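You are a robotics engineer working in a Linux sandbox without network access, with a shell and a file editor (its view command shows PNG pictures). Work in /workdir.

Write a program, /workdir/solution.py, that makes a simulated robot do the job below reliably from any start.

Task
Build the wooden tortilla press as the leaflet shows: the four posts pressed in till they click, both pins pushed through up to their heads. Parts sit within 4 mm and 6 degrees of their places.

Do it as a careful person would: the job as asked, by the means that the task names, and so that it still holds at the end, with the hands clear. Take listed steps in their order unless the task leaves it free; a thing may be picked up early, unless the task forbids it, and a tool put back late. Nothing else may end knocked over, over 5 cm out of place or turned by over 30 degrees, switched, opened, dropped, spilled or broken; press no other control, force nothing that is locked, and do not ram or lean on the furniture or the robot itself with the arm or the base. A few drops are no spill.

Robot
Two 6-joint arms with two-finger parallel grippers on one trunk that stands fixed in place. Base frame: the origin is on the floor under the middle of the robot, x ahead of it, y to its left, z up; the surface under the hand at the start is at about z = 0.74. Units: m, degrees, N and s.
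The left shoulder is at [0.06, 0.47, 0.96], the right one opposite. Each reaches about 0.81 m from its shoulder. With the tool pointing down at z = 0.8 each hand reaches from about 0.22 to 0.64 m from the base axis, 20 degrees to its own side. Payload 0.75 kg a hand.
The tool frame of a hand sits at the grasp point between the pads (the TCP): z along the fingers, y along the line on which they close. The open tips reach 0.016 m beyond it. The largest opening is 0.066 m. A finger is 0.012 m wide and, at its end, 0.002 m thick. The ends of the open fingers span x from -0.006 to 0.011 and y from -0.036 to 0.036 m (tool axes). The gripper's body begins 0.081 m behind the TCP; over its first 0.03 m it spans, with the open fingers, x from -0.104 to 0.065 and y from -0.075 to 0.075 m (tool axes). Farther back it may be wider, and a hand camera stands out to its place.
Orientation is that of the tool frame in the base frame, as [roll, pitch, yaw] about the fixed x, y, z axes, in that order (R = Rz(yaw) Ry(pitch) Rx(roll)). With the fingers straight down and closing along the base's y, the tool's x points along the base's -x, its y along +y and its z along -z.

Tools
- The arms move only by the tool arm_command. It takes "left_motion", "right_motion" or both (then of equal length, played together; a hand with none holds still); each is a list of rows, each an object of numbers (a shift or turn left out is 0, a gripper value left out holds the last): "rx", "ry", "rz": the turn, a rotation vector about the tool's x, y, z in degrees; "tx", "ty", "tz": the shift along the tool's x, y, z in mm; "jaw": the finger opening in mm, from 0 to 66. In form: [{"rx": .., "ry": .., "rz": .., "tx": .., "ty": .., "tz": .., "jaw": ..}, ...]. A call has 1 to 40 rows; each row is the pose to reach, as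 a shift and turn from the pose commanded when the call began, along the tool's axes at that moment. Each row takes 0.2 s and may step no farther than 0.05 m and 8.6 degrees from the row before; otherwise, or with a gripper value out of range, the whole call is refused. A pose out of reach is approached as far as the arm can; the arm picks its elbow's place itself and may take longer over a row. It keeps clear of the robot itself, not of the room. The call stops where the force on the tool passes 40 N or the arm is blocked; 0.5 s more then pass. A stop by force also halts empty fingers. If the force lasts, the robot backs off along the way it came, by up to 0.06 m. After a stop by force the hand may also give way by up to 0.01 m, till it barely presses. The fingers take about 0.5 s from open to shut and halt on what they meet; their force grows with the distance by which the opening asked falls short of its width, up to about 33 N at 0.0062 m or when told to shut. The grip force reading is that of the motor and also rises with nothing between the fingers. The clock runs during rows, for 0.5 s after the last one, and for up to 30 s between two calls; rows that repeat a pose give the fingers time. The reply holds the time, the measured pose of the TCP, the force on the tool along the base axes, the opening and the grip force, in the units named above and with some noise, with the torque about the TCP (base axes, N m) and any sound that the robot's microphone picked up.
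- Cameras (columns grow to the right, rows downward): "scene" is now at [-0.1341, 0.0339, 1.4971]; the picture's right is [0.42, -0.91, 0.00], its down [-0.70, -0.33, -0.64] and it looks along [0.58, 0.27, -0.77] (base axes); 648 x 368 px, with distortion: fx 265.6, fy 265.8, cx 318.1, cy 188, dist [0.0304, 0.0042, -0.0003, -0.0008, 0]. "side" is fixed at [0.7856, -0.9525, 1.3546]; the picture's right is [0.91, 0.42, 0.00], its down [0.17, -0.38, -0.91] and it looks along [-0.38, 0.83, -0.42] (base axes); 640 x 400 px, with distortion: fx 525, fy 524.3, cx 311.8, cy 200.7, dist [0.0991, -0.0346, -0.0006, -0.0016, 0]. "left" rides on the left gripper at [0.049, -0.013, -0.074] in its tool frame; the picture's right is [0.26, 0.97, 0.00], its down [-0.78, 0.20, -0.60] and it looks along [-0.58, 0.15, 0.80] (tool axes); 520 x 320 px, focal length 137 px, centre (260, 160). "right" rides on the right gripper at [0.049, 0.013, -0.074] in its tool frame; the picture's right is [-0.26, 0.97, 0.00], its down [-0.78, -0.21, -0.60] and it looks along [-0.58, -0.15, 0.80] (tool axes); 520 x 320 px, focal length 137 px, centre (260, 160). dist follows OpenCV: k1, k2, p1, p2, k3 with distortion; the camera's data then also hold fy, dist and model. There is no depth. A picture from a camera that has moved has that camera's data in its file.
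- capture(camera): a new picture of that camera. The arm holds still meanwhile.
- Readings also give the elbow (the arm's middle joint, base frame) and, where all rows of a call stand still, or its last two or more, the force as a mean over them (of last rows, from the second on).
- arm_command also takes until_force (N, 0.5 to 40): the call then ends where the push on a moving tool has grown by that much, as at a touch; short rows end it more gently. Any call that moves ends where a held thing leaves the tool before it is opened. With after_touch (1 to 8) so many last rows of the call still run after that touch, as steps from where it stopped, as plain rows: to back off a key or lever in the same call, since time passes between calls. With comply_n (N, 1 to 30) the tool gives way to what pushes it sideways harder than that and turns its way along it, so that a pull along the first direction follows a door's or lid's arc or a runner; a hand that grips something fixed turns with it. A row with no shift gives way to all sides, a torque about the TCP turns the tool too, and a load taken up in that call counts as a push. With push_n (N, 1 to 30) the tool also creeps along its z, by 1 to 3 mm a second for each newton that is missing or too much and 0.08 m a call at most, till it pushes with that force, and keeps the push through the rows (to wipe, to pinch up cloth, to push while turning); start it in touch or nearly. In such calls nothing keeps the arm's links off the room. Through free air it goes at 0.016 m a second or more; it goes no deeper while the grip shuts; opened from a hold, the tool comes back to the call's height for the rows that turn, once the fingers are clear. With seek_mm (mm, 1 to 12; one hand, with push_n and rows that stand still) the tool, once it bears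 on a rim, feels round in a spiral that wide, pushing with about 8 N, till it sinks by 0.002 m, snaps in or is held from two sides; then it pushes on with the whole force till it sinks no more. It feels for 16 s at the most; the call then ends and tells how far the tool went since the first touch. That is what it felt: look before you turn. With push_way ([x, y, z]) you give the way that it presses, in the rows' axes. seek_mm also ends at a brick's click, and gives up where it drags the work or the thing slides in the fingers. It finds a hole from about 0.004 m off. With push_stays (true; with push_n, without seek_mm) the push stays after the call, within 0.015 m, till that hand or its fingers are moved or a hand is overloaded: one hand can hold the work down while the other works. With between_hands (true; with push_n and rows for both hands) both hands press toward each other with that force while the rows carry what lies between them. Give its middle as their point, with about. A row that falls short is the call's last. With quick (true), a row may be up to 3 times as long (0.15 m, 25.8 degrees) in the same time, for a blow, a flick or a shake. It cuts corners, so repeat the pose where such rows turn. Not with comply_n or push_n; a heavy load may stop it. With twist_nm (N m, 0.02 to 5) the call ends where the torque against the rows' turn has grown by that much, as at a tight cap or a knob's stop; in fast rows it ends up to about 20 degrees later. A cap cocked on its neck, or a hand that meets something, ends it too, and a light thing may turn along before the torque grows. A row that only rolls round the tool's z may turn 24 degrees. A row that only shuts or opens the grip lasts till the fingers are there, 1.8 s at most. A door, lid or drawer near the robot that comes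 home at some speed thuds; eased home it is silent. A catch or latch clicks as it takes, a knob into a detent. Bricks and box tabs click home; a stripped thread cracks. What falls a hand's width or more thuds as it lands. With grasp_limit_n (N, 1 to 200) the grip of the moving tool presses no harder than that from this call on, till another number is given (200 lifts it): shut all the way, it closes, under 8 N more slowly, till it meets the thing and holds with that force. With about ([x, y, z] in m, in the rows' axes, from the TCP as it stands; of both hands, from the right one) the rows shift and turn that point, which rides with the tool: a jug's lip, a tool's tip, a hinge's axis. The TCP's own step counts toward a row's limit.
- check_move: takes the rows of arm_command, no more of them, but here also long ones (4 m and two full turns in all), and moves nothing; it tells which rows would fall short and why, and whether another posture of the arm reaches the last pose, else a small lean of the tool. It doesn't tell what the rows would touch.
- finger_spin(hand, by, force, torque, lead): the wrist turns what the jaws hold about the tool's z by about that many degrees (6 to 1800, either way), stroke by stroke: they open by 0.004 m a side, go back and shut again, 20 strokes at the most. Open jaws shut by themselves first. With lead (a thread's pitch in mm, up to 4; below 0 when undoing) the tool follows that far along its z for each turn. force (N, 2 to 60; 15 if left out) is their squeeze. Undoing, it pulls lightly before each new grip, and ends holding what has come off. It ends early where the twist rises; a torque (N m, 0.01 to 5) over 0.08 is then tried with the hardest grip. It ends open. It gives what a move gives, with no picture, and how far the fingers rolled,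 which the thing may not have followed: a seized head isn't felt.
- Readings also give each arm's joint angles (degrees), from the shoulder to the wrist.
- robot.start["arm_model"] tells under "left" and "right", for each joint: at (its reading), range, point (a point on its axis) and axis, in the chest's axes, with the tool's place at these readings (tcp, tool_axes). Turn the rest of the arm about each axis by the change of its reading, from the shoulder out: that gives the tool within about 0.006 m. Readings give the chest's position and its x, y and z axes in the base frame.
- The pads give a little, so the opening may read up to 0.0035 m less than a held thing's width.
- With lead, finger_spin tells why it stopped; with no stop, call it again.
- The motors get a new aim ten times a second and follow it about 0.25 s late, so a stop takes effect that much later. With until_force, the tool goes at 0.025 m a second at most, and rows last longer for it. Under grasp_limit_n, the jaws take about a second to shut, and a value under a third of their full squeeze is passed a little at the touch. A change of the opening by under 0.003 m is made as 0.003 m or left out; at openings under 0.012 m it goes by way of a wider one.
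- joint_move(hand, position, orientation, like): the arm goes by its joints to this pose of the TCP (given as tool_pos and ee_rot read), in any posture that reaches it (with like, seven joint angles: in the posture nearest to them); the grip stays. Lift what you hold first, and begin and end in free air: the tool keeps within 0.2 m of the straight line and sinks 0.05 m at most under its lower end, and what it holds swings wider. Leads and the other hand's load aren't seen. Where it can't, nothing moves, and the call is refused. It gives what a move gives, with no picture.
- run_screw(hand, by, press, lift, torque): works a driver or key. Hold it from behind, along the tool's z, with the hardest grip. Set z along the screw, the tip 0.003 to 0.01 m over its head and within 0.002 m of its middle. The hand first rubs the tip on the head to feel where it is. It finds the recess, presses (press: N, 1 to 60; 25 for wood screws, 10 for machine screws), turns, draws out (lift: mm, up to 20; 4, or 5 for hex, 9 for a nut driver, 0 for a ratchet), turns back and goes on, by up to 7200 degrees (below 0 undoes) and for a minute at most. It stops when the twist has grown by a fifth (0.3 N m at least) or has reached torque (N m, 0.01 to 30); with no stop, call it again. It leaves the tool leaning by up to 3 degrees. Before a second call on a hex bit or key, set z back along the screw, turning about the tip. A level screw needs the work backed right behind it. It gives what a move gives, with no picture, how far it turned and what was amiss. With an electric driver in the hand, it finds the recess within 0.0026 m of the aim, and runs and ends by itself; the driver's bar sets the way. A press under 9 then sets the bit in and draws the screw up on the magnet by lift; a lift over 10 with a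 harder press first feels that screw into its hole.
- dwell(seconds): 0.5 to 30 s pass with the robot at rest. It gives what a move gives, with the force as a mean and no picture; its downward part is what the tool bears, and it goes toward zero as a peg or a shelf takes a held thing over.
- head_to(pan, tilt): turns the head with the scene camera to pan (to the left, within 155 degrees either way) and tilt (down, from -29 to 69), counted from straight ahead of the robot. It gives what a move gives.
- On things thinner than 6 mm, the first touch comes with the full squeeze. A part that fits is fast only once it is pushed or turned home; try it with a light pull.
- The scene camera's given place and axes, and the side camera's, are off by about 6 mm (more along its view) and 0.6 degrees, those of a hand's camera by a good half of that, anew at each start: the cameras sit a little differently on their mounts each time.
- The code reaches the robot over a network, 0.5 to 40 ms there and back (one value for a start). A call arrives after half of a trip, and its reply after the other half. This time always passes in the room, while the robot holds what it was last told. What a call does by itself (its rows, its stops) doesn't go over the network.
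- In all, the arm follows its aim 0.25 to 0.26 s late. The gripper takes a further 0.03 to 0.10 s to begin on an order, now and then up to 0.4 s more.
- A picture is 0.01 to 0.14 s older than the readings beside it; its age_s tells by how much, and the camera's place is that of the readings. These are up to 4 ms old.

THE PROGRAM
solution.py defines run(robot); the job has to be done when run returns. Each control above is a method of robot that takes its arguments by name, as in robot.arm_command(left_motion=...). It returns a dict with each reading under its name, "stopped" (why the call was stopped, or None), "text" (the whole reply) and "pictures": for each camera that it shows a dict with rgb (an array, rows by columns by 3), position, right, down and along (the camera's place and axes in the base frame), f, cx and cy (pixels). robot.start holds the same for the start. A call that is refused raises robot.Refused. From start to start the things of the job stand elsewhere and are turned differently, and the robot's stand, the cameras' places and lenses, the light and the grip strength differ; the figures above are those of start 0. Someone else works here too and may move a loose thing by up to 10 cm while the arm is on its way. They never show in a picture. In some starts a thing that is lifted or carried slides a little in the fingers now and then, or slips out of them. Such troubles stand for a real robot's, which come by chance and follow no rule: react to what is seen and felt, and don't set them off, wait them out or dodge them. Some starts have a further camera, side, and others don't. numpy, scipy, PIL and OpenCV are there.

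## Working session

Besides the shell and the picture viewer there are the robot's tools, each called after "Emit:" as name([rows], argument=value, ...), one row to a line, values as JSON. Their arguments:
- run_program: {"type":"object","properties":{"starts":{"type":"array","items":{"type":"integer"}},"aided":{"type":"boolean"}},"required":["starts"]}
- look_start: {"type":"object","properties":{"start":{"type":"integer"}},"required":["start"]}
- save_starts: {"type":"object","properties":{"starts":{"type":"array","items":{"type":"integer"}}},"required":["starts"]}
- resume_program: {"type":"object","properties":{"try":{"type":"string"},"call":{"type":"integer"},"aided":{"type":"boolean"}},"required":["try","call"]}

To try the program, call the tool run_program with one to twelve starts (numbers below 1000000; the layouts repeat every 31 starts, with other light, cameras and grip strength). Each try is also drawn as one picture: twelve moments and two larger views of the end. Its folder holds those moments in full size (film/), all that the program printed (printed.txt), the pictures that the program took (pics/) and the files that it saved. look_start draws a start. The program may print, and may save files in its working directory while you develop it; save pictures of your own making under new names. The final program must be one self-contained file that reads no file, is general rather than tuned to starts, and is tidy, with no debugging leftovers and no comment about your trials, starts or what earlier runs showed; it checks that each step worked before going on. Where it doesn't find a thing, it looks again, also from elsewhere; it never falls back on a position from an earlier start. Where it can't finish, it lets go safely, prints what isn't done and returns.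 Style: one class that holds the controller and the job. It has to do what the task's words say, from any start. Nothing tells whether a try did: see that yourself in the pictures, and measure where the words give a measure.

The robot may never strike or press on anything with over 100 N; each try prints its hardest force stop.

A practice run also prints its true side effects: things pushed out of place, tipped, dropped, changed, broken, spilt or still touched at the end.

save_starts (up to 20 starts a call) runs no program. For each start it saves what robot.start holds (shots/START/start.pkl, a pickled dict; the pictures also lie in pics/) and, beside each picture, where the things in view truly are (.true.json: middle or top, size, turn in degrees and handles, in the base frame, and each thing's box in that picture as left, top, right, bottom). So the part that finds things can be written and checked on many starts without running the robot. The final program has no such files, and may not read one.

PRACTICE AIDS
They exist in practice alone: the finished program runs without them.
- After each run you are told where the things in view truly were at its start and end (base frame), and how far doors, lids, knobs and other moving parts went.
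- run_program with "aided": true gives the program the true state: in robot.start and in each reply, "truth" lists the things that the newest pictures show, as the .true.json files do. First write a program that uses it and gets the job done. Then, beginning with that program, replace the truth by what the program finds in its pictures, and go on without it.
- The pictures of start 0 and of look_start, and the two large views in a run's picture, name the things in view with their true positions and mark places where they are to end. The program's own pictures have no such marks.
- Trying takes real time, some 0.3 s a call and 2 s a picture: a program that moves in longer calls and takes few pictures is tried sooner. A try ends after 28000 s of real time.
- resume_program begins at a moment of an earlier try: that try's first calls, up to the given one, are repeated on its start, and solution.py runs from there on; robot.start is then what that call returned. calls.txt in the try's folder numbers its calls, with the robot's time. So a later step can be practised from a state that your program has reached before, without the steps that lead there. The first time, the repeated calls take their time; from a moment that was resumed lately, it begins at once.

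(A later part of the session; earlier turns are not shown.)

```bash
cd /workdir && cat src/c_vision.py src/d_sense.py
```

```text
# ---------------------------------------------------------------- pictures

SHADES = np.array([[0.6], [0.15]])  # how bright an upright face is beside a level one: in the light, and away from it


def stated_pose(picture):
    pose = shift(picture["position"])
    pose[:3, :3] = Rotation.from_matrix(np.c_[picture["right"], picture["down"], picture["along"]]).as_matrix()
    return pose


def project(picture, points):
    """Pixels of points that are given in the camera's frame."""
    x, y = points[..., 0] / points[..., 2], points[..., 1] / points[..., 2]
    if "dist" in picture:
        k1, k2, p1, p2, k3 = picture["dist"]
        r = np.minimum(x * x + y * y, 3)
        grow = 1 + r * (k1 + r * (k2 + r * k3))
        x, y = x * grow + 2 * p1 * x * y + p2 * (r + 2 * x * x), y * grow + p1 * (r + 2 * y * y) + 2 * p2 * x * y
    return np.stack([picture["f"] * x + picture["cx"], picture.get("fy", picture["f"]) * y + picture["cy"]], -1) - 0.5


def in_frame(picture, pixels, border=3):
    return ((pixels > border) & (pixels < np.array(picture["rgb"].shape[1::-1]) - 1 - border)).all(-1)


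def cast(scene, eye, rays):
    """What each ray meets first among the scene's (model, pose) pairs and the table."""
    count = len(rays)
    hit = Record(depth=np.where(rays[:, 2] < -1e-3, (TABLE - eye[2]) / np.minimum(rays[:, 2], -1e-3), 9.0) + 0.006,
                 thing=np.full(count, -1), solid=np.zeros(count, int), normal=np.tile(Z, (count, 1)),
                 colour=np.tile(np.array(COLOURS["table"], float), (count, 1)))
    for k, (model, pose) in enumerate(scene):
        origin, ways = (eye - pose[:3, 3]) @ pose[:3, :3], rays @ pose[:3, :3]
        middle = model.middle - origin
        index = np.flatnonzero(middle @ middle - np.maximum(ways @ middle, 0) ** 2 < model.radius ** 2)
        for first in range(0, len(index), 2000):
            near = index[first:first + 2000]
            slope = (ways[near] @ model.planes[..., :3].reshape(-1, 3).T).reshape(len(near), *model.planes.shape[:2])
            slope[np.abs(slope) < 1e-9] = 1e-9
            reach = -(model.planes[..., :3] @ origin + model.planes[..., 3]) / slope
            entries = np.where(slope < 0, reach, -9)
            face, entry = entries.argmax(2), entries.max(2)
            entry[(entry > np.where(slope > 0, reach, 9).min(2)) | (entry < 0)] = 99
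            rows = np.flatnonzero(entry.min(1) < hit.depth[near])
            solid, near = entry[rows].argmin(1), near[rows]
            hit.depth[near], hit.thing[near], hit.solid[near] = entry[rows, solid], k, solid
            hit.normal[near] = model.planes[solid, face[rows, solid], :3] @ pose[:3, :3].T
            hit.colour[near] = model.colours[solid]
    return hit


def features(colours):
    """Brightness and two hues, scaled so that a change of light moves them little."""
    level = colours.sum(-1) / 3 + 15
    return np.stack([0.35 * np.log(level), (colours[..., 0] - colours[..., 1]) / level,
                     (colours[..., 1] - colours[..., 2]) / level], -1)


def shine_shifts(model, index, sight, pull):
    """Of a steel shaft only the shine has edges. Gives how far inside they tend to lie, in pixels, for either flank."""
    steel = (model.colours == COLOURS["steel"]).all(1)
    radial = model.edges[index, :3] * [1, 0, 1]
    flanks = np.cross(radial, sight)[:, 1:2] * [1, -1] > 0
    shifts = -0.4 * (pull * radial).sum(1) * steel[model.owner[index]]
    return (shifts[:, None] * flanks)[:, :2 * steel.any()]


def outline(picture, camera, scene, k, gap=2.0):
    """Samples of the edges of the scene's k-th thing that should show, about gap pixels apart."""
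    model, pose = scene[k]
    edges, relative = model.edges, inverse(camera) @ pose
    sight = edges[:, :3] - inverse(relative)[:3, 3]
    front = [(sight * edges[:, i:i + 3]).sum(1) < 0 for i in (6, 9)]
    sharp = (edges[:, 6:9] * edges[:, 9:12]).sum(1) < 0.6
    points = apply(relative, edges[:, :3])
    index = np.flatnonzero(((front[0] != front[1]) | (front[0] & sharp)) & (points[:, 2] > 0.01))
    points = points[index]
    pixels = project(picture, points)
    steps = project(picture, points + edges[index, 3:6] @ relative[:3, :3].T * edges[index, 12:]) - pixels
    run = np.cumsum(np.minimum(norm(steps, axis=1), gap)) // gap
    keep = in_frame(picture, pixels) & (np.diff(run, prepend=0) > 0)
    index, points, pixels, steps = index[keep], points[keep], pixels[keep], unit(steps[keep])
    normals = np.c_[-steps[:, 1], steps[:, 0]]
    distance, aside = norm(points, axis=1), np.c_[normals, np.zeros(len(index))] * 0.8 / picture["f"]
    rays = unit(np.vstack([points / points[:, 2:] + way * aside for way in (-1, 1)])) @ camera[:3, :3].T
    hit = Record(**{name: value.reshape(2, len(index), *value.shape[1:])
                    for name, value in vars(cast(scene, camera[:3, 3], rays)).items()})
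    slack = 0.002 + 3 * distance / picture["f"]
    own = (hit.thing == k) & (hit.solid == model.owner[index]) & (np.abs(hit.depth - distance) < 2 * slack)
    differs = (hit.colour[0] != hit.colour[1]).any(1) | (model.creases & (hit.normal.prod(0).sum(1) < 0.7))
    good = own.any(0) & differs & (own | (hit.depth > distance - 0.6 * slack)).all(0)
    lit = hit.colour[:, :, None] * (SHADES + (1 - SHADES) * np.clip(hit.normal[..., 2:, None], 0, 1))
    pull = picture["f"] / points[:, 2:] * np.c_[normals, -(normals * points[:, :2]).sum(1) / points[:, 2]]
    pull = pull @ relative[:3, :3]
    shine = shine_shifts(model, index, sight[index], pull)
    pixels = pixels + normals * shine.sum(1, keepdims=True)
    return Record(pixels=pixels[good], normals=normals[good], sides=lit[:, good], shine=shine[good],
                  jacobian=np.c_[pull, np.cross(edges[index, :3], pull)][good])


def responses(picture, edges, reach):
    """For places on each edge's normal, half a pixel apart: how much they look like that edge, the same by the plain
    step in colour, which peaks right on the edge, and the colours there."""
    offsets = np.arange(-reach - 1, reach + 1.01, 0.5)
    image = picture.setdefault("float", picture["rgb"].astype(np.float32))
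    colours = 0
    for aside in (-1, 0, 1):
        centres = edges.pixels + aside * edges.normals[:, ::-1] * [1, -1]
        grid = (centres[:, None] + edges.normals[:, None] * offsets[:, None]).astype(np.float32)
        colours = colours + cv2.remap(image, grid, None, cv2.INTER_LINEAR, borderMode=cv2.BORDER_REPLICATE) / 3
    seen = features(colours)
    step, likeness = seen[:, 4:] - seen[:, :-4], 0
    for expected in np.swapaxes(features(edges.sides[1]) - features(edges.sides[0]), 0, 1):
        scale = np.c_[np.full(len(expected), 0.2), np.repeat(0.1 + 0.22 * norm(expected[:, 1:], axis=1)[:, None], 2, 1)]
        actual, wanted = step / scale[:, None], (expected / scale)[:, None]
        part = np.clip((actual * wanted).sum(2) / ((wanted ** 2).sum(2) + 1e-6), 0.5, 1.4)
        likeness = np.maximum(likeness, np.exp(-0.5 * ((actual - part[..., None] * wanted) ** 2).sum(2)))
    return offsets[2:-2], norm(step, axis=2) * likeness, norm(colours[:, 4:] - colours[:, :-4], axis=2) * likeness, colours


def match(picture, edges, reach):
    """The offset in pixels and the strength of the best edge near each sample."""
    offsets, response, steep, colours = responses(picture, edges, reach)
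    rows = np.arange(len(response))
    peak = (steep >= np.roll(steep, 1, 1)) & (steep > np.roll(steep, -1, 1))
    peak[:, [0, -1]] = False
    best = (np.sqrt(response) * peak * np.exp(-0.5 * (offsets / reach) ** 2)).argmax(1)
    slope = np.einsum("nsc,nc->ns", colours[:, 3:-1] - colours[:, 1:-3], colours[rows, best + 4] - colours[rows, best])
    window = np.clip(best[:, None] + np.arange(-3, 4), 0, len(offsets) - 1)
    weight = np.maximum(slope[rows[:, None], window], 0)
    weight = np.maximum(weight - 0.3 * weight.max(1, keepdims=True), 0) + 1e-9
    return (weight * offsets[window]).sum(1) / weight.sum(1), response[rows, best] * peak[rows, best]


def root(covariance):
    values, vectors = np.linalg.eigh(covariance)
    return vectors * np.sqrt(np.maximum(values, 1e-14))


def search(picture, edges, factor):
    """The twist that lays the samples best on edges, by a random search that narrows. The factor is the root of the
    twist's covariance."""
    thin = slice(None, None, len(edges.pixels) // 200 + 1)
    edges = Record(pixels=edges.pixels[thin], normals=edges.normals[thin], sides=edges.sides[:, thin],
                   jacobian=edges.jacobian[thin])
    moves = (edges.jacobian @ factor).astype(np.float32)
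    scatter = np.percentile(norm(moves, axis=1), 80)
    if scatter < 0.7:
        return np.zeros(len(factor))
    reach = int(np.clip(3.5 * scatter, 4, 40))
    response = np.minimum(responses(picture, edges, reach)[1], 0.15).astype(np.float32)
    response[:, [0, -1]] = 0
    random = np.random.default_rng(0)
    trials = random.normal(size=(int(np.clip(400 * scatter, 400, 4000)), len(factor)))
    first = np.arange(len(moves)) * response.shape[1]
    for blur, scale in ((0.6, 0.5), (0.45, 0.3), (0.3, 0.15), (0.15, 0.08), (0, 0)):
        soft = cv2.GaussianBlur(response, (0, 1), max(1.0, blur * min(scatter, 12))).ravel()
        places = np.clip(2 * (trials.astype(np.float32) @ moves.T + reach) + 0.5, 0, 4 * reach).astype(int)
        score = soft[first + places].sum(1) - 0.03 * (trials ** 2).sum(1)
        best = np.vstack([trials[np.argsort(-score)[:19]], np.zeros(len(factor))])
        trials = np.vstack([best, np.repeat(best, 40, 0)
                            + scale * random.normal(size=(800, len(factor))) * random.random((800, 1))])
    return factor @ best[0]


def fit(picture, camera, scene, k, covariance, fewest=10):
    """Fits the scene's k-th thing to the picture. Gives the twist of the thing, its information matrix and how
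    many of its edges were met; None where too little of it shows. The shifts of a shine are fitted along."""
    model, pose = scene[k]

    def sample(twist):
        edges = outline(picture, camera, scene[:k] + [(model, pose @ from_twist(twist[:6]))] + scene[k + 1:], k)
        if len(twist) > 6:
            edges.pixels += edges.normals * (edges.shine @ twist[6:])[:, None]
        edges.jacobian = np.c_[edges.jacobian, edges.shine]
        return edges

    edges = sample(np.zeros(6))
    if len(edges.pixels) < fewest:
        return None
    extra = np.eye(edges.shine.shape[1])
    factor = block_diag(root(covariance), extra)
    twist = search(picture, edges, factor)
    for reach in (3, 2, 1.5) if twist.any() else (2,):
        edges = sample(twist) if twist.any() else edges
        if len(edges.pixels) < fewest:
            return None
        offsets, strength = match(picture, edges, reach)
        trust, start = np.clip(strength / 0.15, 0, 1) ** 2 * (strength > 0.025), twist
        for _ in range(6):
            misses = offsets - edges.jacobian @ (twist - start)
            weight = trust / (1 + (misses / (0.3 * reach)) ** 2) ** 2 / 0.6 ** 2
            information = edges.jacobian.T @ (edges.jacobian * weight[:, None])
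            evidence = edges.jacobian.T @ (weight * offsets) + information @ start
            twist = factor @ np.linalg.solve(factor.T @ information @ factor + np.eye(len(twist)), factor.T @ evidence)
    slack = np.clip(0.4 * MM * norm(edges.jacobian[:, :3], axis=1), 0.8, 1.3)
    met = np.clip((strength - 0.015) / 0.05, 0, 1) * (np.abs(offsets - edges.jacobian @ (twist - start)) < slack)
    plain = np.clip(norm(features(edges.sides[1, :, 0]) - features(edges.sides[0, :, 0]), axis=1) / 0.4, 0.25, 1)
    lost = information[:6, 6:] @ np.linalg.inv(information[6:, 6:] + extra) @ information[6:, :6]
    return Record(relative=inverse(camera) @ pose @ from_twist(twist[:6]), twist=twist[:6],
                  information=information[:6, :6] - lost, slope=(evidence - information @ twist)[:6], count=len(met),
                  share=met @ plain / plain.sum())


# ---------------------------------------------------------------- the controller and the job

# An arm's errors: joint offsets, give per N m, a part that changes from posture to posture, the shoulder's shift.
LOCAL, STAND = slice(12, 18), slice(18, 21)
LOCAL_ERROR = np.array([0.05, 0.05, 0.07, 0.12, 0.12, 0.15])
ARM_ERROR = np.r_[[1.5, 1.5, 2, 3, 3, 3], [1e-4, 0.12, 0.25, 0.8, 0.8, 1e-4], LOCAL_ERROR, [4 * MM] * 3]
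GOOD_SHARE, SURE_SHARE = 0.45, 0.65
DRAG_COST = 2.5
PATIENCE = 14
PARKED, STANDING_BY, SHOWING = np.array([[0, -28, 95, 0, 85, 0], [0, -12, 95, 0, 85, 0], [-52, 18, 88, 0, 64, 0.0]])
INVENTORY = ("base", "plate", "leaflet", "board", "tall post", "tall post", "short post", "short post", "block",
             "rest", "lever", "pin", "pin")
FIXTURES = ("leaflet", "board", "rest")
LARGE = ("base", "plate") + FIXTURES


def among(body, bodies):
    return any(body is each for each in bodies)


def is_held(thing):
    return hasattr(thing.parent, "joints")


class Setback(Exception):
    """Something did not go as planned; the step is worth another try."""


TROUBLES = (Setback, ArithmeticError, LookupError, ValueError, cv2.error)  # a search or a fit may also break down


class PressBuilder:
    def __init__(self, robot):
        self.robot = robot
        self.covariance = np.zeros((0, 0))
        self.bodies, self.things, self.arms, self.cameras = [], [], {}, {}
        self.lenses, self.viewpoints, self.clicks, self.job = robot.start["pictures"], [], 0, None
        self.table = np.array([[0.0, -1.0], [1.0, 1.0]])
        for side in SHOULDERS:
            self.arms[side] = Record(
                side=side, errors=np.zeros(len(ARM_ERROR)), states=self.add_states(np.diag(ARM_ERROR ** 2)),
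                joints=None, aim=None, way=np.zeros(6), lag=np.array([0, -0.6, -0.3, 0, 0, 0.0]),
                play=np.array([0.3, 0.45, 0.35, 0.12, 0.15, 0.35]),
                held=None, width=0.0, mishaps=0, stopped=False, calibrated=False)
            self.cameras[side] = self.add_body(self.arms[side], hand_camera_mount(side), spread((2, 2, 4), 0.35))
        head = Record(parent=None, pose=np.eye(4), states=None)
        self.cameras["scene"] = self.add_body(head, np.eye(4), spread((6, 6, 11), 0.6))
        for kind in INVENTORY:
            self.things.append(self.add_body(None, np.eye(4), spread(1, 1), kind=kind, shape=SHAPES[kind], found=False,
                                             sure=False, seen=0, absent=False, missed=0, tried=[], drags=0,
                                             step=None, done=False))
        self.base = self.first("base")
        self.note(robot.start)

    # ------------------------------------------------------------ the estimate

    def add_states(self, covariance):
        first = len(self.covariance)
        self.covariance = block_diag(self.covariance, covariance)
        return np.arange(first, len(self.covariance))

    def add_body(self, parent, pose, covariance, **more):
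        self.bodies.append(Record(parent=parent, pose=pose, states=self.add_states(covariance), **more))
        return self.bodies[-1]

    def other(self, arm):
        return self.arms["left" if arm.side == "right" else "right"]

    def error_basis(self, arm, joints):
        """How the joints' true angles depend on the arm's errors."""
        torques = gravity_torques(chain(arm.side, joints), arm.held.shape.mass if arm.held else 0)
        return np.c_[np.eye(6), np.diag(torques), np.eye(6), np.zeros((6, 3))]

    def arm_frames(self, arm):
        frames = chain(arm.side, arm.joints + arm.basis @ arm.errors)
        return shift(arm.errors[STAND]) @ np.array(frames)

    def pose(self, body):
        """Where an arm's tool, a camera or a thing is in the room."""
        if body is None:
            return np.eye(4)
        return self.arm_frames(body)[-1] if hasattr(body, "joints") else self.pose(body.parent) @ body.pose

    def jacobian(self, body):
        """How the body's twist depends on the filter's states."""
        result = np.zeros((6, len(self.covariance)))
        if hasattr(body, "joints"):
            frames = self.arm_frames(body)
            back = inverse(frames[-1])
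            axes = np.array([adjoint(back @ joint)[:, 3:] @ axis for joint, axis in zip(frames, JOINT_AXES)])
            result[:, body.states] = np.radians(axes.T) @ body.basis
            result[:3, body.states[STAND]] = back[:3, :3]
        elif body is not None:
            result = adjoint(inverse(body.pose)) @ self.jacobian(body.parent)
            if body.states is not None:
                result[:, body.states] += np.eye(6)
        return result

    def relative(self, body, reference):
        """The body's pose as seen from the reference, and the jacobian of its twist."""
        pose = inverse(self.pose(reference)) @ self.pose(body)
        return pose, self.jacobian(body) - adjoint(inverse(pose)) @ self.jacobian(reference)

    def doubt(self, body, reference):
        jacobian = self.relative(body, reference)[1]
        return jacobian @ self.covariance @ jacobian.T

    def measure(self, body, reference, pose, information, slope, floor):
        """Takes in a measured pose of the body as seen from the reference."""
        soften = np.linalg.inv(np.eye(6) + information @ floor)
        information, slope = soften @ information, soften @ slope
        done = np.zeros(len(self.covariance))
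        for _ in range(3):
            present, jacobian = self.relative(body, reference)
            miss = to_twist(inverse(present) @ pose) + jacobian @ done
            cross = self.covariance @ jacobian.T
            gain = cross @ np.linalg.inv(np.eye(6) + information @ jacobian @ cross)
            change = gain @ (information @ miss + slope) - done
            done += change
            for arm in self.arms.values():
                arm.errors += change[arm.states]
            for each in self.bodies:
                each.pose = each.pose @ from_twist(change[each.states])
            if norm(jacobian @ change) < 0.01:
                break
        self.covariance -= gain @ information @ cross.T
        self.covariance = (self.covariance + self.covariance.T) / 2

    def loosen(self, body, covariance):
        self.covariance[np.ix_(body.states, body.states)] += covariance

    def put(self, body, parent, pose, covariance):
        """Forgets what was known of the body and sets it anew."""
        body.parent, body.pose = parent, pose
        self.covariance[body.states] = self.covariance[:, body.states] = 0
        self.loosen(body, covariance)

    def attach(self, body, parent):
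        """From now on the body moves with this parent."""
        pose, jacobian = self.relative(body, parent)
        cross = jacobian @ self.covariance
        self.covariance[body.states], self.covariance[:, body.states] = cross, cross.T
        self.covariance[np.ix_(body.states, body.states)] = cross @ jacobian.T
        body.parent, body.pose = parent, pose

    def note(self, reply):
        """Takes in the readings of a reply."""
        self.clicks += "heard: snap" in reply["text"]
        for side, arm in self.arms.items():
            tool = shift(reply[side + "_tool_pos"])
            tool[:3, :3] = Rotation.from_euler("xyz", reply[side + "_ee_rot"], degrees=True).as_matrix()
            sense = -1 if side == "left" else 1
            coarse = np.delete(reply[side + "_joint angles"], 2) * [sense, 1, 1, sense, 1, sense]
            joints = min(postures(side, tool), key=lambda each: np.abs(each - coarse).max())
            joints = joints if np.abs(joints - coarse).max() < 1 else coarse
            if arm.joints is not None and np.abs(joints - arm.joints).max() > 0.1:
                keep = 0.9 * np.exp(-np.abs(joints - arm.joints).max() / 20)
                local = arm.states[LOCAL]
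                arm.errors[LOCAL] *= keep
                self.covariance[local] *= keep
                self.covariance[:, local] *= keep
                self.covariance[local, local] += (1 - keep ** 2) * LOCAL_ERROR ** 2
            arm.joints, arm.basis = joints, self.error_basis(arm, joints)
            arm.opening, arm.force = reply[side + "_gripper_width"], np.array(reply[side + "_wrist_force"])
        return reply

    # ------------------------------------------------------------ looking

    def middle(self, thing):
        return apply(self.pose(thing), thing.shape.model.middle[None])[0]

    def first(self, kind):
        return self.things[INVENTORY.index(kind)]

    def known(self):
        return [thing for thing in self.things if thing.found]

    def family(self, thing):
        """The thing and all that has been fitted to it."""
        return [thing] + [member for each in self.things if each.parent is thing for member in self.family(each)]

    def robot_scene(self, *without):
        scene = [(PLATFORM_MODEL, np.eye(4))]
        for arm in self.arms.values():
            frames = self.arm_frames(arm)
            fingers = [frames[-1] @ shift(0, way * arm.opening / 2, 0) for way in (1, -1)]
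            if not among(arm, without):
                scene += [(LIMB_MODEL, frames[1] @ turn(Y, ELBOW_SET)), (LIMB_MODEL, frames[3]), (BODY_MODEL, frames[-1]),
                          *zip(FINGERTIP_MODELS, fingers), *zip(KNUCKLE_MODELS, fingers)]
        return scene

    def scene(self, first, *without):
        """All that may show in a picture, beginning with the given thing, if any."""
        things = [first] * bool(first) + [thing for thing in self.known() if not among(thing, (first, *without))]
        return [(thing.shape.model, self.pose(thing)) for thing in things] + self.robot_scene(*without)

    def photograph(self, name):
        reply = self.robot.capture(camera=name)
        picture = dict(reply["pictures"][name], camera=self.cameras[name])
        self.clicks += "heard: snap" in reply["text"]
        if name not in self.arms:
            picture["camera"].parent.pose = stated_pose(picture)
        return picture

    def look(self, name, *focus):
        """Takes a picture and learns from it."""
        self.study(self.photograph(name), focus)

    def study(self, picture, focus=()):
        """Fits to the picture all things that are not in doubt. A held pin is no use to its own hand's camera."""
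        camera, things = picture["camera"], self.known()
        scene = self.scene(None)
        for thing in self.things:
            thing.seen, thing.absent = 0, False
        sighted = [(thing, outline(picture, self.pose(camera), scene, k)) for k, thing in enumerate(things)
                   if (thing.sure or among(thing, focus)) and not (thing.kind == "pin" and thing.parent is camera.parent)]
        sighted.sort(key=lambda each: (each[0].missed > 0, -len(each[1].pixels)))
        standing = [(thing, edges) for thing, edges in sighted if not is_held(thing) and len(edges.pixels) >= 10]
        guess = self.guess_camera(picture, standing) if standing else None
        for thing, edges in sighted:
            if len(edges.pixels) >= 10 or among(thing, focus):
                self.sight(picture, thing, among(thing, focus), None if is_held(thing) else guess)
                guess = None if thing.seen and not is_held(thing) and len(edges.pixels) > 60 else guess

    def guess_camera(self, picture, sighted):
        """Where a camera of doubtful pose is, judged by all that stands in its view; None if it is known well."""
        pose, doubt = self.pose(picture["camera"]), self.doubt(picture["camera"], sighted[0][0])
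        edges = Record(pixels=np.vstack([each.pixels for _, each in sighted]),
                       normals=np.vstack([each.normals for _, each in sighted]),
                       sides=np.hstack([each.sides for _, each in sighted]),
                       jacobian=np.vstack([-each.jacobian @ adjoint(inverse(self.pose(thing)) @ pose)
                                           for thing, each in sighted]))
        if np.median(norm(edges.jacobian @ root(doubt), axis=1)) < 2.5:
            return None
        return pose @ from_twist(search(picture, edges, root(doubt)))

    def sight(self, picture, thing, in_focus, guess=None):
        """Fits one thing to the picture. A thing in focus is also sought farther off, for it may have moved."""
        camera, scene = picture["camera"], self.scene(thing)
        self.loosen(thing, spread(0.03, 0.02))
        pose, doubt = self.pose(camera), self.doubt(thing, camera)
        if guess is not None:
            lever = adjoint(inverse(scene[0][1]) @ guess)
            pose, doubt = guess, self.doubt(thing, None) + lever @ spread(3, 0.7) @ lever.T
        doubt = 2 * doubt + thing.shape.blur
        result = fit(picture, pose, scene, 0, doubt)
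        if in_focus:
            freedom = self.freedom(thing)
            wider = fit(picture, pose, scene, 0, doubt + freedom)
            if wider and wider.share > GOOD_SHARE and (
                    not result or wider.share > result.share + 0.05 + 4 / wider.count):
                self.loosen(thing, freedom)
                result = wider
        if result and result.share > GOOD_SHARE + 2 / result.count:
            self.take_in(picture, thing, result)
        elif result and result.count > 40 and result.share < 0.35:
            thing.absent, thing.missed = True, thing.missed + 1
        return result

    def take_in(self, picture, thing, result):
        """Learns from a fit. How far off a thing is shows worst, and the more so the smaller it seems."""
        ray = unit(inverse(result.relative)[:3, 3] - thing.shape.model.middle)
        depth = 0.1 * norm(result.relative[:3, 3]) ** 2 / (picture["f"] * thing.shape.model.radius)
        floor = thing.shape.blur + block_diag(np.outer(ray, ray) * depth ** 2, np.zeros((3, 3)))
        self.measure(thing, picture["camera"], result.relative, result.information, result.slope, floor)
        thing.seen, thing.missed = result.share, 0

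    def freedom(self, thing, millimetres=7, degrees=8, otherwise=(0.3, 0.5)):
        """The covariance of a slide, between the fingers for a held thing and else level, and of what else it does."""
        if is_held(thing):
            axes = inverse(thing.pose) @ shift(0, 0, 0.006) @ turn(X, 90)
        else:
            axes = inverse(self.pose(thing)) @ shift(self.middle(thing))
        slide = spread((millimetres, millimetres, otherwise[0]), (otherwise[1], otherwise[1], degrees))
        return adjoint(axes) @ slide @ adjoint(axes).T

    def calibrate_mount(self, picture, arm):
        """Finds how a hand's camera sits on its mount from the fingertips in its picture."""
        camera = picture["camera"]
        for model, way in zip(FINGERTIP_MODELS, (1, -1)):
            finger = Record(parent=arm, pose=shift(0, way * arm.opening / 2, 0), states=None)
            scene = [(model, self.pose(finger))] + [each for each in self.robot_scene() if each[0] is not model]
            result = fit(picture, self.pose(camera), scene, 0, 2 * self.doubt(finger, camera))
            if result and result.share > 0.7:
                self.measure(finger, camera, result.relative, result.information, result.slope, spread(0.15, 0.7))
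```

```bash
cd /workdir && cat src/f_move.py src/g_plan.py
```

```text
    # ------------------------------------------------------------ moving

    def joints_for(self, arm, tool, bend=None):
        """The joint readings at which the tool is truly at the pose, with the wrist bent as now unless told."""
        joints = postures(arm.side, shift(-arm.errors[STAND]) @ tool)
        joints = joints[int(arm.joints[4] + arm.errors[4] < 0) if bend is None else bend]
        if np.isnan(joints).any():
            raise Setback("a pose is out of reach")
        joints = joints - self.error_basis(arm, joints) @ arm.errors
        if (joints < JOINT_RANGE[0]).any() or (joints > JOINT_RANGE[1]).any():
            raise Setback("a pose is beyond a joint's range")
        return joints

    def command(self, arm, aims, jaw=None):
        """One call with a row for each of the commanded joint angles."""
        steps = inverse(chain(arm.side, arm.aim)[-1]) @ chain(arm.side, np.array(aims))[-1]
        rows = [dict(zip(("tx", "ty", "tz", "rx", "ry", "rz"), map(float, [*twist[:3] / MM, *np.degrees(twist[3:])])))
                for twist in map(to_twist, steps)]
        if jaw is not None:
            rows[0]["jaw"] = float(np.clip(jaw / MM, 0, 66))
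        self.order(arm, aims[-1], self.robot.arm_command, **{arm.side + "_motion": rows})

    def order(self, arm, aim, control, **arguments):
        """Gives the robot an order that takes the arm's aim somewhere, and sees that it went well."""
        try:
            reply = self.note(control(**arguments))
        except self.robot.Refused as refusal:
            raise Setback(str(refusal)) from refusal
        arm.aim, part = aim, arm.held
        stopped = reply["stopped"] or "out of reach" in reply["text"] and "the arm fell short of its path"
        if stopped:
            arm.aim, arm.way, arm.stopped = arm.joints + arm.lag, np.zeros(6), True
        if part and part.sure and arm.opening < arm.width - 5 * MM or part and arm.opening < 2.5 * MM:
            part.sure = False
            if arm.opening < 2.5 * MM:
                self.attach(part, None)
                arm.held = part.step = None
                part.pose[2, 3] -= max(self.middle(part)[2] - TABLE - 0.02, 0)
            raise Setback(f"the {part.kind} has slipped")
        if stopped:
            raise Setback(stopped)

    def play(self, arm, aims, pace=1.0, jaw=None):
        """Moves the aim along a path of joint angles, starting and ending gently."""
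        aims = np.vstack([arm.aim, aims])
        aims = np.vstack([np.linspace(a, b, int(np.abs(b - a).max() / 2) + 2)[:-1] for a, b in zip(aims, aims[1:])]
                         + [aims[-1]])
        tools = chain(arm.side, aims)[-1]
        turns = Rotation.from_matrix((inverse(tools[:-1]) @ tools[1:])[:, :3, :3]).magnitude()
        effort = np.max([norm(np.diff(tools[:, :3, 3], axis=0), axis=1) / 0.04, np.degrees(turns) / 7.5,
                         np.abs(np.diff(aims, axis=0)).max(1) / 9], 0)
        effort = np.r_[0, np.cumsum(effort + 1e-9)] / pace
        count = int(np.ceil(effort[-1])) + (effort[-1] > 0.5)
        marks = np.cumsum(np.r_[0.5, np.ones(max(count - 2, 0)), 0.5][:count])
        rows = np.array([np.interp(marks / marks[-1] * effort[-1], effort, each) for each in aims.T]).T
        rows[:, 2] = np.maximum(rows[:, 2], ELBOW_SET + 4)
        rows = np.clip(rows, JOINT_RANGE[0] + 0.2, JOINT_RANGE[1] - 0.2)
        for first in range(0, count, 22):
            self.command(arm, rows[first:first + 22], jaw)

    def bearing(self, arm, joints, push):
        """By how much the aim has to lead the soft joints to bear the load in the hand and to push with it."""
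        frames = chain(arm.side, joints)
        if not arm.held:
            return joint_torques(frames, apply(frames[-1], TIP[None])[0], push) / STIFFNESS
        shape = arm.held.shape
        centre, lead = apply(frames[-1] @ arm.held.pose, np.array([shape.centre, shape.lead]))
        return (joint_torques(frames, centre, 9.81 * shape.mass * Z) + joint_torques(frames, lead, push)) / STIFFNESS

    def follow(self, arm, path, pace=1.0, jaw=None, push=None):
        """Moves along a path of joint readings, in free air or in touch and pushing with a force. The aim leads each
        joint by its sag and its friction; in free air both are learnt from how far the joint fell short."""
        aims, before, force = [], arm.joints, np.zeros(3) if push is None else push
        for joints in path:
            moves = np.abs(joints - before) > 0.04
            way = np.where(moves, np.sign(joints - before), arm.way)
            if np.abs(joints - before).max() < 8 and (way != arm.way).any() and not force.any():
                aims.append(before + arm.lag + arm.play * way + self.bearing(arm, before, force))
            pushing = self.bearing(arm, joints, force) - self.bearing(arm, joints, 0 * force)
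            arm.way = np.where(np.abs(pushing) > 0.4 * arm.play, np.sign(pushing), way)
            aims.append(joints + arm.lag + arm.play * arm.way + self.bearing(arm, joints, force))
            before = np.where(moves, joints, before)
        far = np.abs(path[-1] - arm.joints).max() > 15
        self.play(arm, aims, pace, jaw)
        if push is None:
            short = np.clip(telling(arm.side, arm.joints) @ (path[-1] - arm.joints), -1.5, 1.5)
            arm.lag = arm.lag + (0.6 if far else 0.35) * short
            arm.play = np.clip(arm.play + (0.04 if far else 0.12) * short * arm.way, 0.05, 1.0)

    def line(self, arm, tool):
        """The joint readings along the straight line from where the tool is to the pose."""
        start = self.pose(arm)
        twist = to_twist(inverse(start) @ tool)
        count = int(max(norm(twist[:3]) / 0.015, np.degrees(norm(twist[3:])) / 4)) + 1
        path = np.array([self.joints_for(arm, start @ from_twist(twist * (i + 1) / count)) for i in range(count)])
        if np.abs(np.diff(np.vstack([arm.joints, path]), axis=0)).max() > 40:
            raise Setback("a joint would have to swing round")
        return path

    def glide(self, arm, tool, pace=0.5, **options):
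        self.follow(arm, self.line(arm, tool), pace, **options)

    def settle(self, arm, tool, tolerance=1.0 * MM, point=TIP, tries=4, way=np.zeros(3)):
        """Brings the tool to the pose till the given point of it is within the tolerance, or thrice that along a way."""
        for _ in range(tries):
            miss = apply(self.pose(arm) - tool, point[None])[0]
            askew = norm(to_twist(inverse(tool) @ self.pose(arm))[3:])
            if norm(miss - way * (miss @ way) * 2 / 3) < tolerance and askew < tolerance / 0.07:
                return
            self.glide(arm, tool)

    def relax(self, arm):
        """Takes all push out of the arm where it stands."""
        arm.way = np.zeros(6)
        self.follow(arm, [arm.joints], 0.5, push=np.zeros(3))

    def set_jaw(self, arm, opening):
        self.command(arm, [arm.aim], opening)

    def swing(self, arm, joints):
        """Goes by the joints, which also makes the commanded pose known exactly."""
        tool, sense = chain(arm.side, joints)[-1], -1 if arm.side == "left" else 1
        arm.way, arm.stopped = np.zeros(6), False
        self.order(arm, joints, self.robot.joint_move, hand=arm.side, position=tool[:3, 3].tolist(),
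                   orientation=Rotation.from_matrix(tool[:3, :3]).as_euler("xyz", degrees=True).tolist(),
                   like=np.insert(joints * [sense, 1, 1, sense, 1, sense], 2, 0).tolist())

    def obstacles(self, arm, *without):
        """The boxes that this arm has to keep clear of."""
        other = self.other(arm)
        frames = self.arm_frames(other)
        blocks = self.furniture(arm.held, *without) + placed(frames[-1], gripper_blocks(other.opening))
        return blocks + placed(frames[3], LIMB_BLOCKS) + placed(frames[1] @ turn(Y, ELBOW_SET), LIMB_BLOCKS)

    def furniture(self, *without):
        """The boxes of all that stands about, and of the room beyond the table's left edge."""
        wall = (shift(0.5, self.table[1, 1] + 0.5, 1), np.array([1, 0.5, 1]))
        return [wall] + PLATFORM_BLOCKS + [block for thing in self.known() if not among(thing, without)
                                           for block in placed(self.pose(thing), thing.shape.blocks)]

    def path_room(self, arm, path, opening):
        """The clearance of the hand and its load at close steps along a path of joint readings."""
        steps = np.vstack([np.linspace(a, b, int(np.abs(b - a).max() / 1.5) + 2) for a, b in zip(path, path[1:])])
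        frames = chain(arm.side, steps + arm.basis @ arm.errors)
        own = gripper_skin(opening)
        if arm.held:
            own = np.vstack([own, apply(arm.held.pose, arm.held.shape.skin)])
        points = np.hstack([apply(frames[-1], own), apply(frames[3], skin(LIMB_BLOCKS, 0.08))]) + arm.errors[STAND]
        room = np.minimum(distances(points, self.obstacles(arm), 0.04), points[..., 2] - TABLE).min(1)
        return room, apply(frames[-1], own)

    def raised(self, arm, joints, height):
        """The same posture with the hand higher, and nearer the shoulder if it has to be."""
        tool = chain(arm.side, joints)[-1]
        inward = unit((SHOULDERS[arm.side] - tool[:3, 3]) * [1, 1, 0])
        for back in (0, 0.03, 0.08):
            result = postures(arm.side, shift(height * Z + back * inward) @ tool)[int(joints[4] < 0)]
            if np.abs(result - joints).max() < 50 and (result > JOINT_RANGE[0]).all() and (result < JOINT_RANGE[1]).all():
                return result
        return joints - [0, height / 0.008, 0, 0, 0, 0]

    def travel(self, arm, tool, bend, jaw=None):
        self.travel_to(arm, self.joints_for(arm, tool, bend), jaw)

    def travel_to(self, arm, goal, jaw=None):
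        """Goes to a posture on the lowest path that is clear."""
        opening = arm.opening if jaw is None else max(jaw, arm.opening)
        ends = self.path_room(arm, [arm.joints, goal], opening)[0][[0, -1]]
        best, best_room = None, -np.inf
        for height, tuck in ((0, 0), (0.03, 0), (0.06, 0), (0.1, 0), (0.15, 0), (0.06, 1), (0.12, 1), (0.22, 0)):
            path = [arm.joints, self.raised(arm, arm.joints, height), self.raised(arm, goal, height), goal]
            if tuck:
                path[2:2] = [np.r_[each[0], 0, 75, each[3:]] for each in path[1:3]]
            room, points = self.path_room(arm, path, opening)
            run = np.r_[0, np.cumsum(norm(np.diff(points, axis=0), axis=2).max(1))]
            needed = np.minimum(0.022, np.minimum(ends[0] + 0.15 * run, ends[1] + 0.15 * (run[-1] - run)) - 0.003)
            if (room - needed).min() > best_room:
                best, best_room = path, (room - needed).min()
            if best_room >= 0:
                break
        if best_room < -0.012:
            raise Setback("no clear path")
        self.follow(arm, best[1:], 0.6 if arm.held and arm.held.shape.mass > 0.2 else 1.0, jaw)

    def park(self, arm):
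        """Takes the hand aside, out of the other's way and out of the head's view."""
        if np.abs(arm.joints - PARKED).max() > 5:
            self.travel_to(arm, PARKED)

    # ------------------------------------------------------------ planning

    def reach(self, arm, tools):
        """For runs of tool poses, the last axis but two: the strain of the worst pose and the wrist's bend."""
        joints = postures(arm.side, shift(-arm.errors[STAND]) @ tools) - arm.basis @ arm.errors
        cost = strain(joints).max(-2)
        cost[~(np.ptp(joints, axis=-3).max(-1) < 70)] = np.inf
        return cost.min(-1), cost.argmin(-1)

    @staticmethod
    def room(tools, openings, blocks, table=True):
        """The least clearance of the gripper over runs of tool poses, each run with its own opening."""
        if not len(tools):
            return np.zeros(0)
        points = apply(tools, gripper_skin(openings)[:, None])
        gaps = distances(points, blocks, 0.02)
        if table:
            gaps = np.minimum(gaps, 4 * (points[..., 2] - TABLE))
        return (gaps - SKIN_MARGIN).min((1, 2))

    def rate(self, arm, tools, cost, widths, blocks, checked, margins, most=400):
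        """Adds to the cost of runs of tool poses what reach and clearance cost, and picks the jaws' margins."""
        strains, bends = self.reach(arm, tools)
        cost = cost + strains
        index = np.argsort(cost)[:min(np.isfinite(cost).sum(), 4 * most)]
        heights = apply(tools[index], gripper_skin(widths[index])[:, None, ::5])[..., 2].min((1, 2))
        index = index[heights > TABLE][:most]
        total, openings = np.full(len(cost), np.inf), widths.copy()
        for margin in margins:
            wide = np.minimum(widths[index] + 2 * margin, WIDEST)
            gap = self.room(tools[index, checked], wide, blocks)
            trial = cost[index] + np.where(gap > 1.2 * MM, 5 * np.clip(1 - gap / margins[0], 0, 1) ** 2, np.inf)
            better = trial < total[index]
            total[index[better]], openings[index[better]] = trial[better], wide[better]
            index = index[gap < margin - 1.5 * MM]
        return Record(cost=total, bend=bends, opening=openings)

    @staticmethod
    def reluctance(part):
        """What each grip costs for being like those that have been tried on the part."""
        grips = part.shape.grips
        return sum(1.5 * np.exp(-norm((grips - grip)[:, :3] * [1.5, 1.5, 1.5, 60], axis=(1, 2)) ** 2) for grip in part.tried)

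    def best_hold(self, part, runs, costs, blocks, checked, most=400):
        """The best arm and grip, given a run of tool poses for each grip and its other costs for each arm."""
        shape, holds = part.shape, []
        for side, arm in self.arms.items():
            ways = self.rate(arm, runs, costs[side], shape.widths, blocks, checked, (8 * MM, 5 * MM, 3 * MM), most)
            i = ways.cost.argmin()
            holds.append(Record(cost=ways.cost[i], arm=arm, grip=shape.grips[i], width=shape.widths[i],
                                bend=ways.bend[i], opening=ways.opening[i]))
        return min(holds, key=lambda hold: hold.cost)

    def plan_pick(self, part, onward, pose=None, most=400):
        """The best hold for taking the part from where it lies, given what each grip costs further on."""
        pose = self.pose(part) if pose is None else pose
        tools = pose @ part.shape.grips
        runs = np.stack([tools @ shift(0, 0, -0.05), tools @ shift(0, 0, -0.02), tools, shift(0, 0, 0.04) @ tools], 1)
        tilt = angle_between(tools[:, :3, 2], -Z)
        cost = np.where(tilt < 72, (tilt / 50) ** 2 + self.reluctance(part), np.inf)
        return self.best_hold(part, runs, {side: onward[side] + cost for side in self.arms},
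                              self.furniture(part) + placed(pose, part.shape.blocks), slice(0, 3), most)

    def host(self, step):
        return self.first(step.host)

    def place_ways(self, arm, step, part, grips, widths):
        """What each grip costs for bringing the part to its place."""
        host = self.pose(self.host(step))
        goal, back = host @ step.entered, host[:3, :3] @ -step.way
        tools = goal @ grips
        runs = np.stack([shift(back * step.hover) @ tools, shift(back * step.hover / 2) @ tools, tools,
                         tools @ shift(0, 0, -0.04)], 1)
        tilt = angle_between(tools[:, :3, 2], -Z)
        lead = apply(inverse(grips), part.shape.lead[None])[:, 0]
        cost = np.where(tilt < 65, (tilt / step.tilt) ** 2 + step.sight * hidden(lead) + 8 * norm(lead, axis=1), np.inf)
        blocks = self.furniture(part) + placed(goal, part.shape.blocks)
        ways = self.rate(arm, runs, cost, widths, blocks, slice(2, 4), (5 * MM,))
        index = np.flatnonzero(np.isfinite(ways.cost))
        ways.cost[index[self.room(runs[index, :3], widths[index], self.furniture(part)) < 2 * MM]] = np.inf
        return ways

    def present_ways(self, arm, step, part):
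        """What it costs to place the part as it is held, in each of its like poses."""
        likes = part.shape.symmetries
        return self.place_ways(arm, step, part, likes @ inverse(part.pose), np.full(len(likes), arm.width))

    def place_costs(self, arm, step, part):
        """For each of the shape's grips, the least cost of placing the part in any of its like poses."""
        shape = part.shape
        cost = self.place_ways(arm, step, part, shape.grips, shape.widths).cost.reshape(len(shape.symmetries), -1)
        return np.tile(cost.min(0), len(cost)) + shape.weakness

    def onward(self, step, part):
        """For each arm, what it costs to go on from each grip to the part's place, with two handovers at most."""
        shape, table = part.shape, handover_table(part.shape)
        cost = {side: self.place_costs(arm, step, part) for side, arm in self.arms.items()}
        for _ in range(2):
            handed = {side: np.tile((table + cost[self.other(arm).side]).min(1), len(shape.symmetries))
                      for side, arm in self.arms.items()}
            cost = {side: np.minimum(cost[side], handed[side] + shape.weakness + 0.5) for side in cost}
        return cost

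    def meeting(self, part, giver, given, taken):
        """The best pose in the air for handing the part over between two grips."""
        taker = self.other(giver)
        wrists = [apply(grip, -HAND * Z[None])[0] - part.shape.centre for grip in (given, taken)]
        across = unit(wrists[0] - wrists[1]) * (1 if giver.side == "left" else -1)
        up = wrists[0] + wrists[1] + 1e-3 * given[:3, 0]
        level = inverse(frame(across, unit(up - across * (up @ across)), part.shape.centre))
        x, y, z, yaw, pitch, roll = np.array(np.meshgrid(
            (0.36, 0.43), (-0.08, 0.0, 0.08), (0.85, 0.89, 0.95), (-45, -20, 0, 20, 45), (-75, -50, -25, 0, 25, 50),
            (-20, 0, 20))).reshape(6, -1)
        poses = shift(np.c_[x, y, z]) @ turn(Z, yaw) @ turn(Y, pitch) @ turn(X, roll) @ level
        runs = [(poses @ grip)[:, None] @ shift(np.outer([0, -0.06], Z)) for grip in (given, taken)]
        (cost, bends), (more, more_bends) = self.reach(giver, runs[0]), self.reach(taker, runs[1])
        cost = cost + more + 12 * (z - 0.85) + (yaw / 60) ** 2 + (roll / 40) ** 2
        index = np.argsort(cost)[:min(np.isfinite(cost).sum(), 150)]
        blocks = self.furniture(part)
        points = np.hstack([apply(run[index, k], gripper_skin(0.05)[::2]) for run in runs for k in (0, 1)]
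                           + [apply(poses[index], part.shape.skin)])
        index = index[np.minimum(distances(points, blocks), points[..., 2] - TABLE - 0.02).min(1, initial=1) > 0.02]
        if len(index):
            return Record(pose=poses[index[0]], cost=cost[index[0]], bends=(bends[index[0]], more_bends[index[0]]))
        return None

    def plan_handover(self, arm, part, onward):
        """The best grip for the other hand and where the hands meet for it."""
        shape, grip = part.shape, inverse(part.pose)
        handover_table(shape)
        cost = handovers(shape, grip, arm.width) + onward[self.other(arm).side]
        best = Record(cost=np.inf)
        for i in np.argsort(cost)[:12]:
            meeting = self.meeting(part, arm, grip, shape.grips[i]) if cost[i] < best.cost else None
            if meeting and cost[i] + meeting.cost / 2 < best.cost:
                best = Record(cost=cost[i] + meeting.cost / 2, grip=shape.grips[i], width=shape.widths[i],
                              meeting=meeting)
        return best
```

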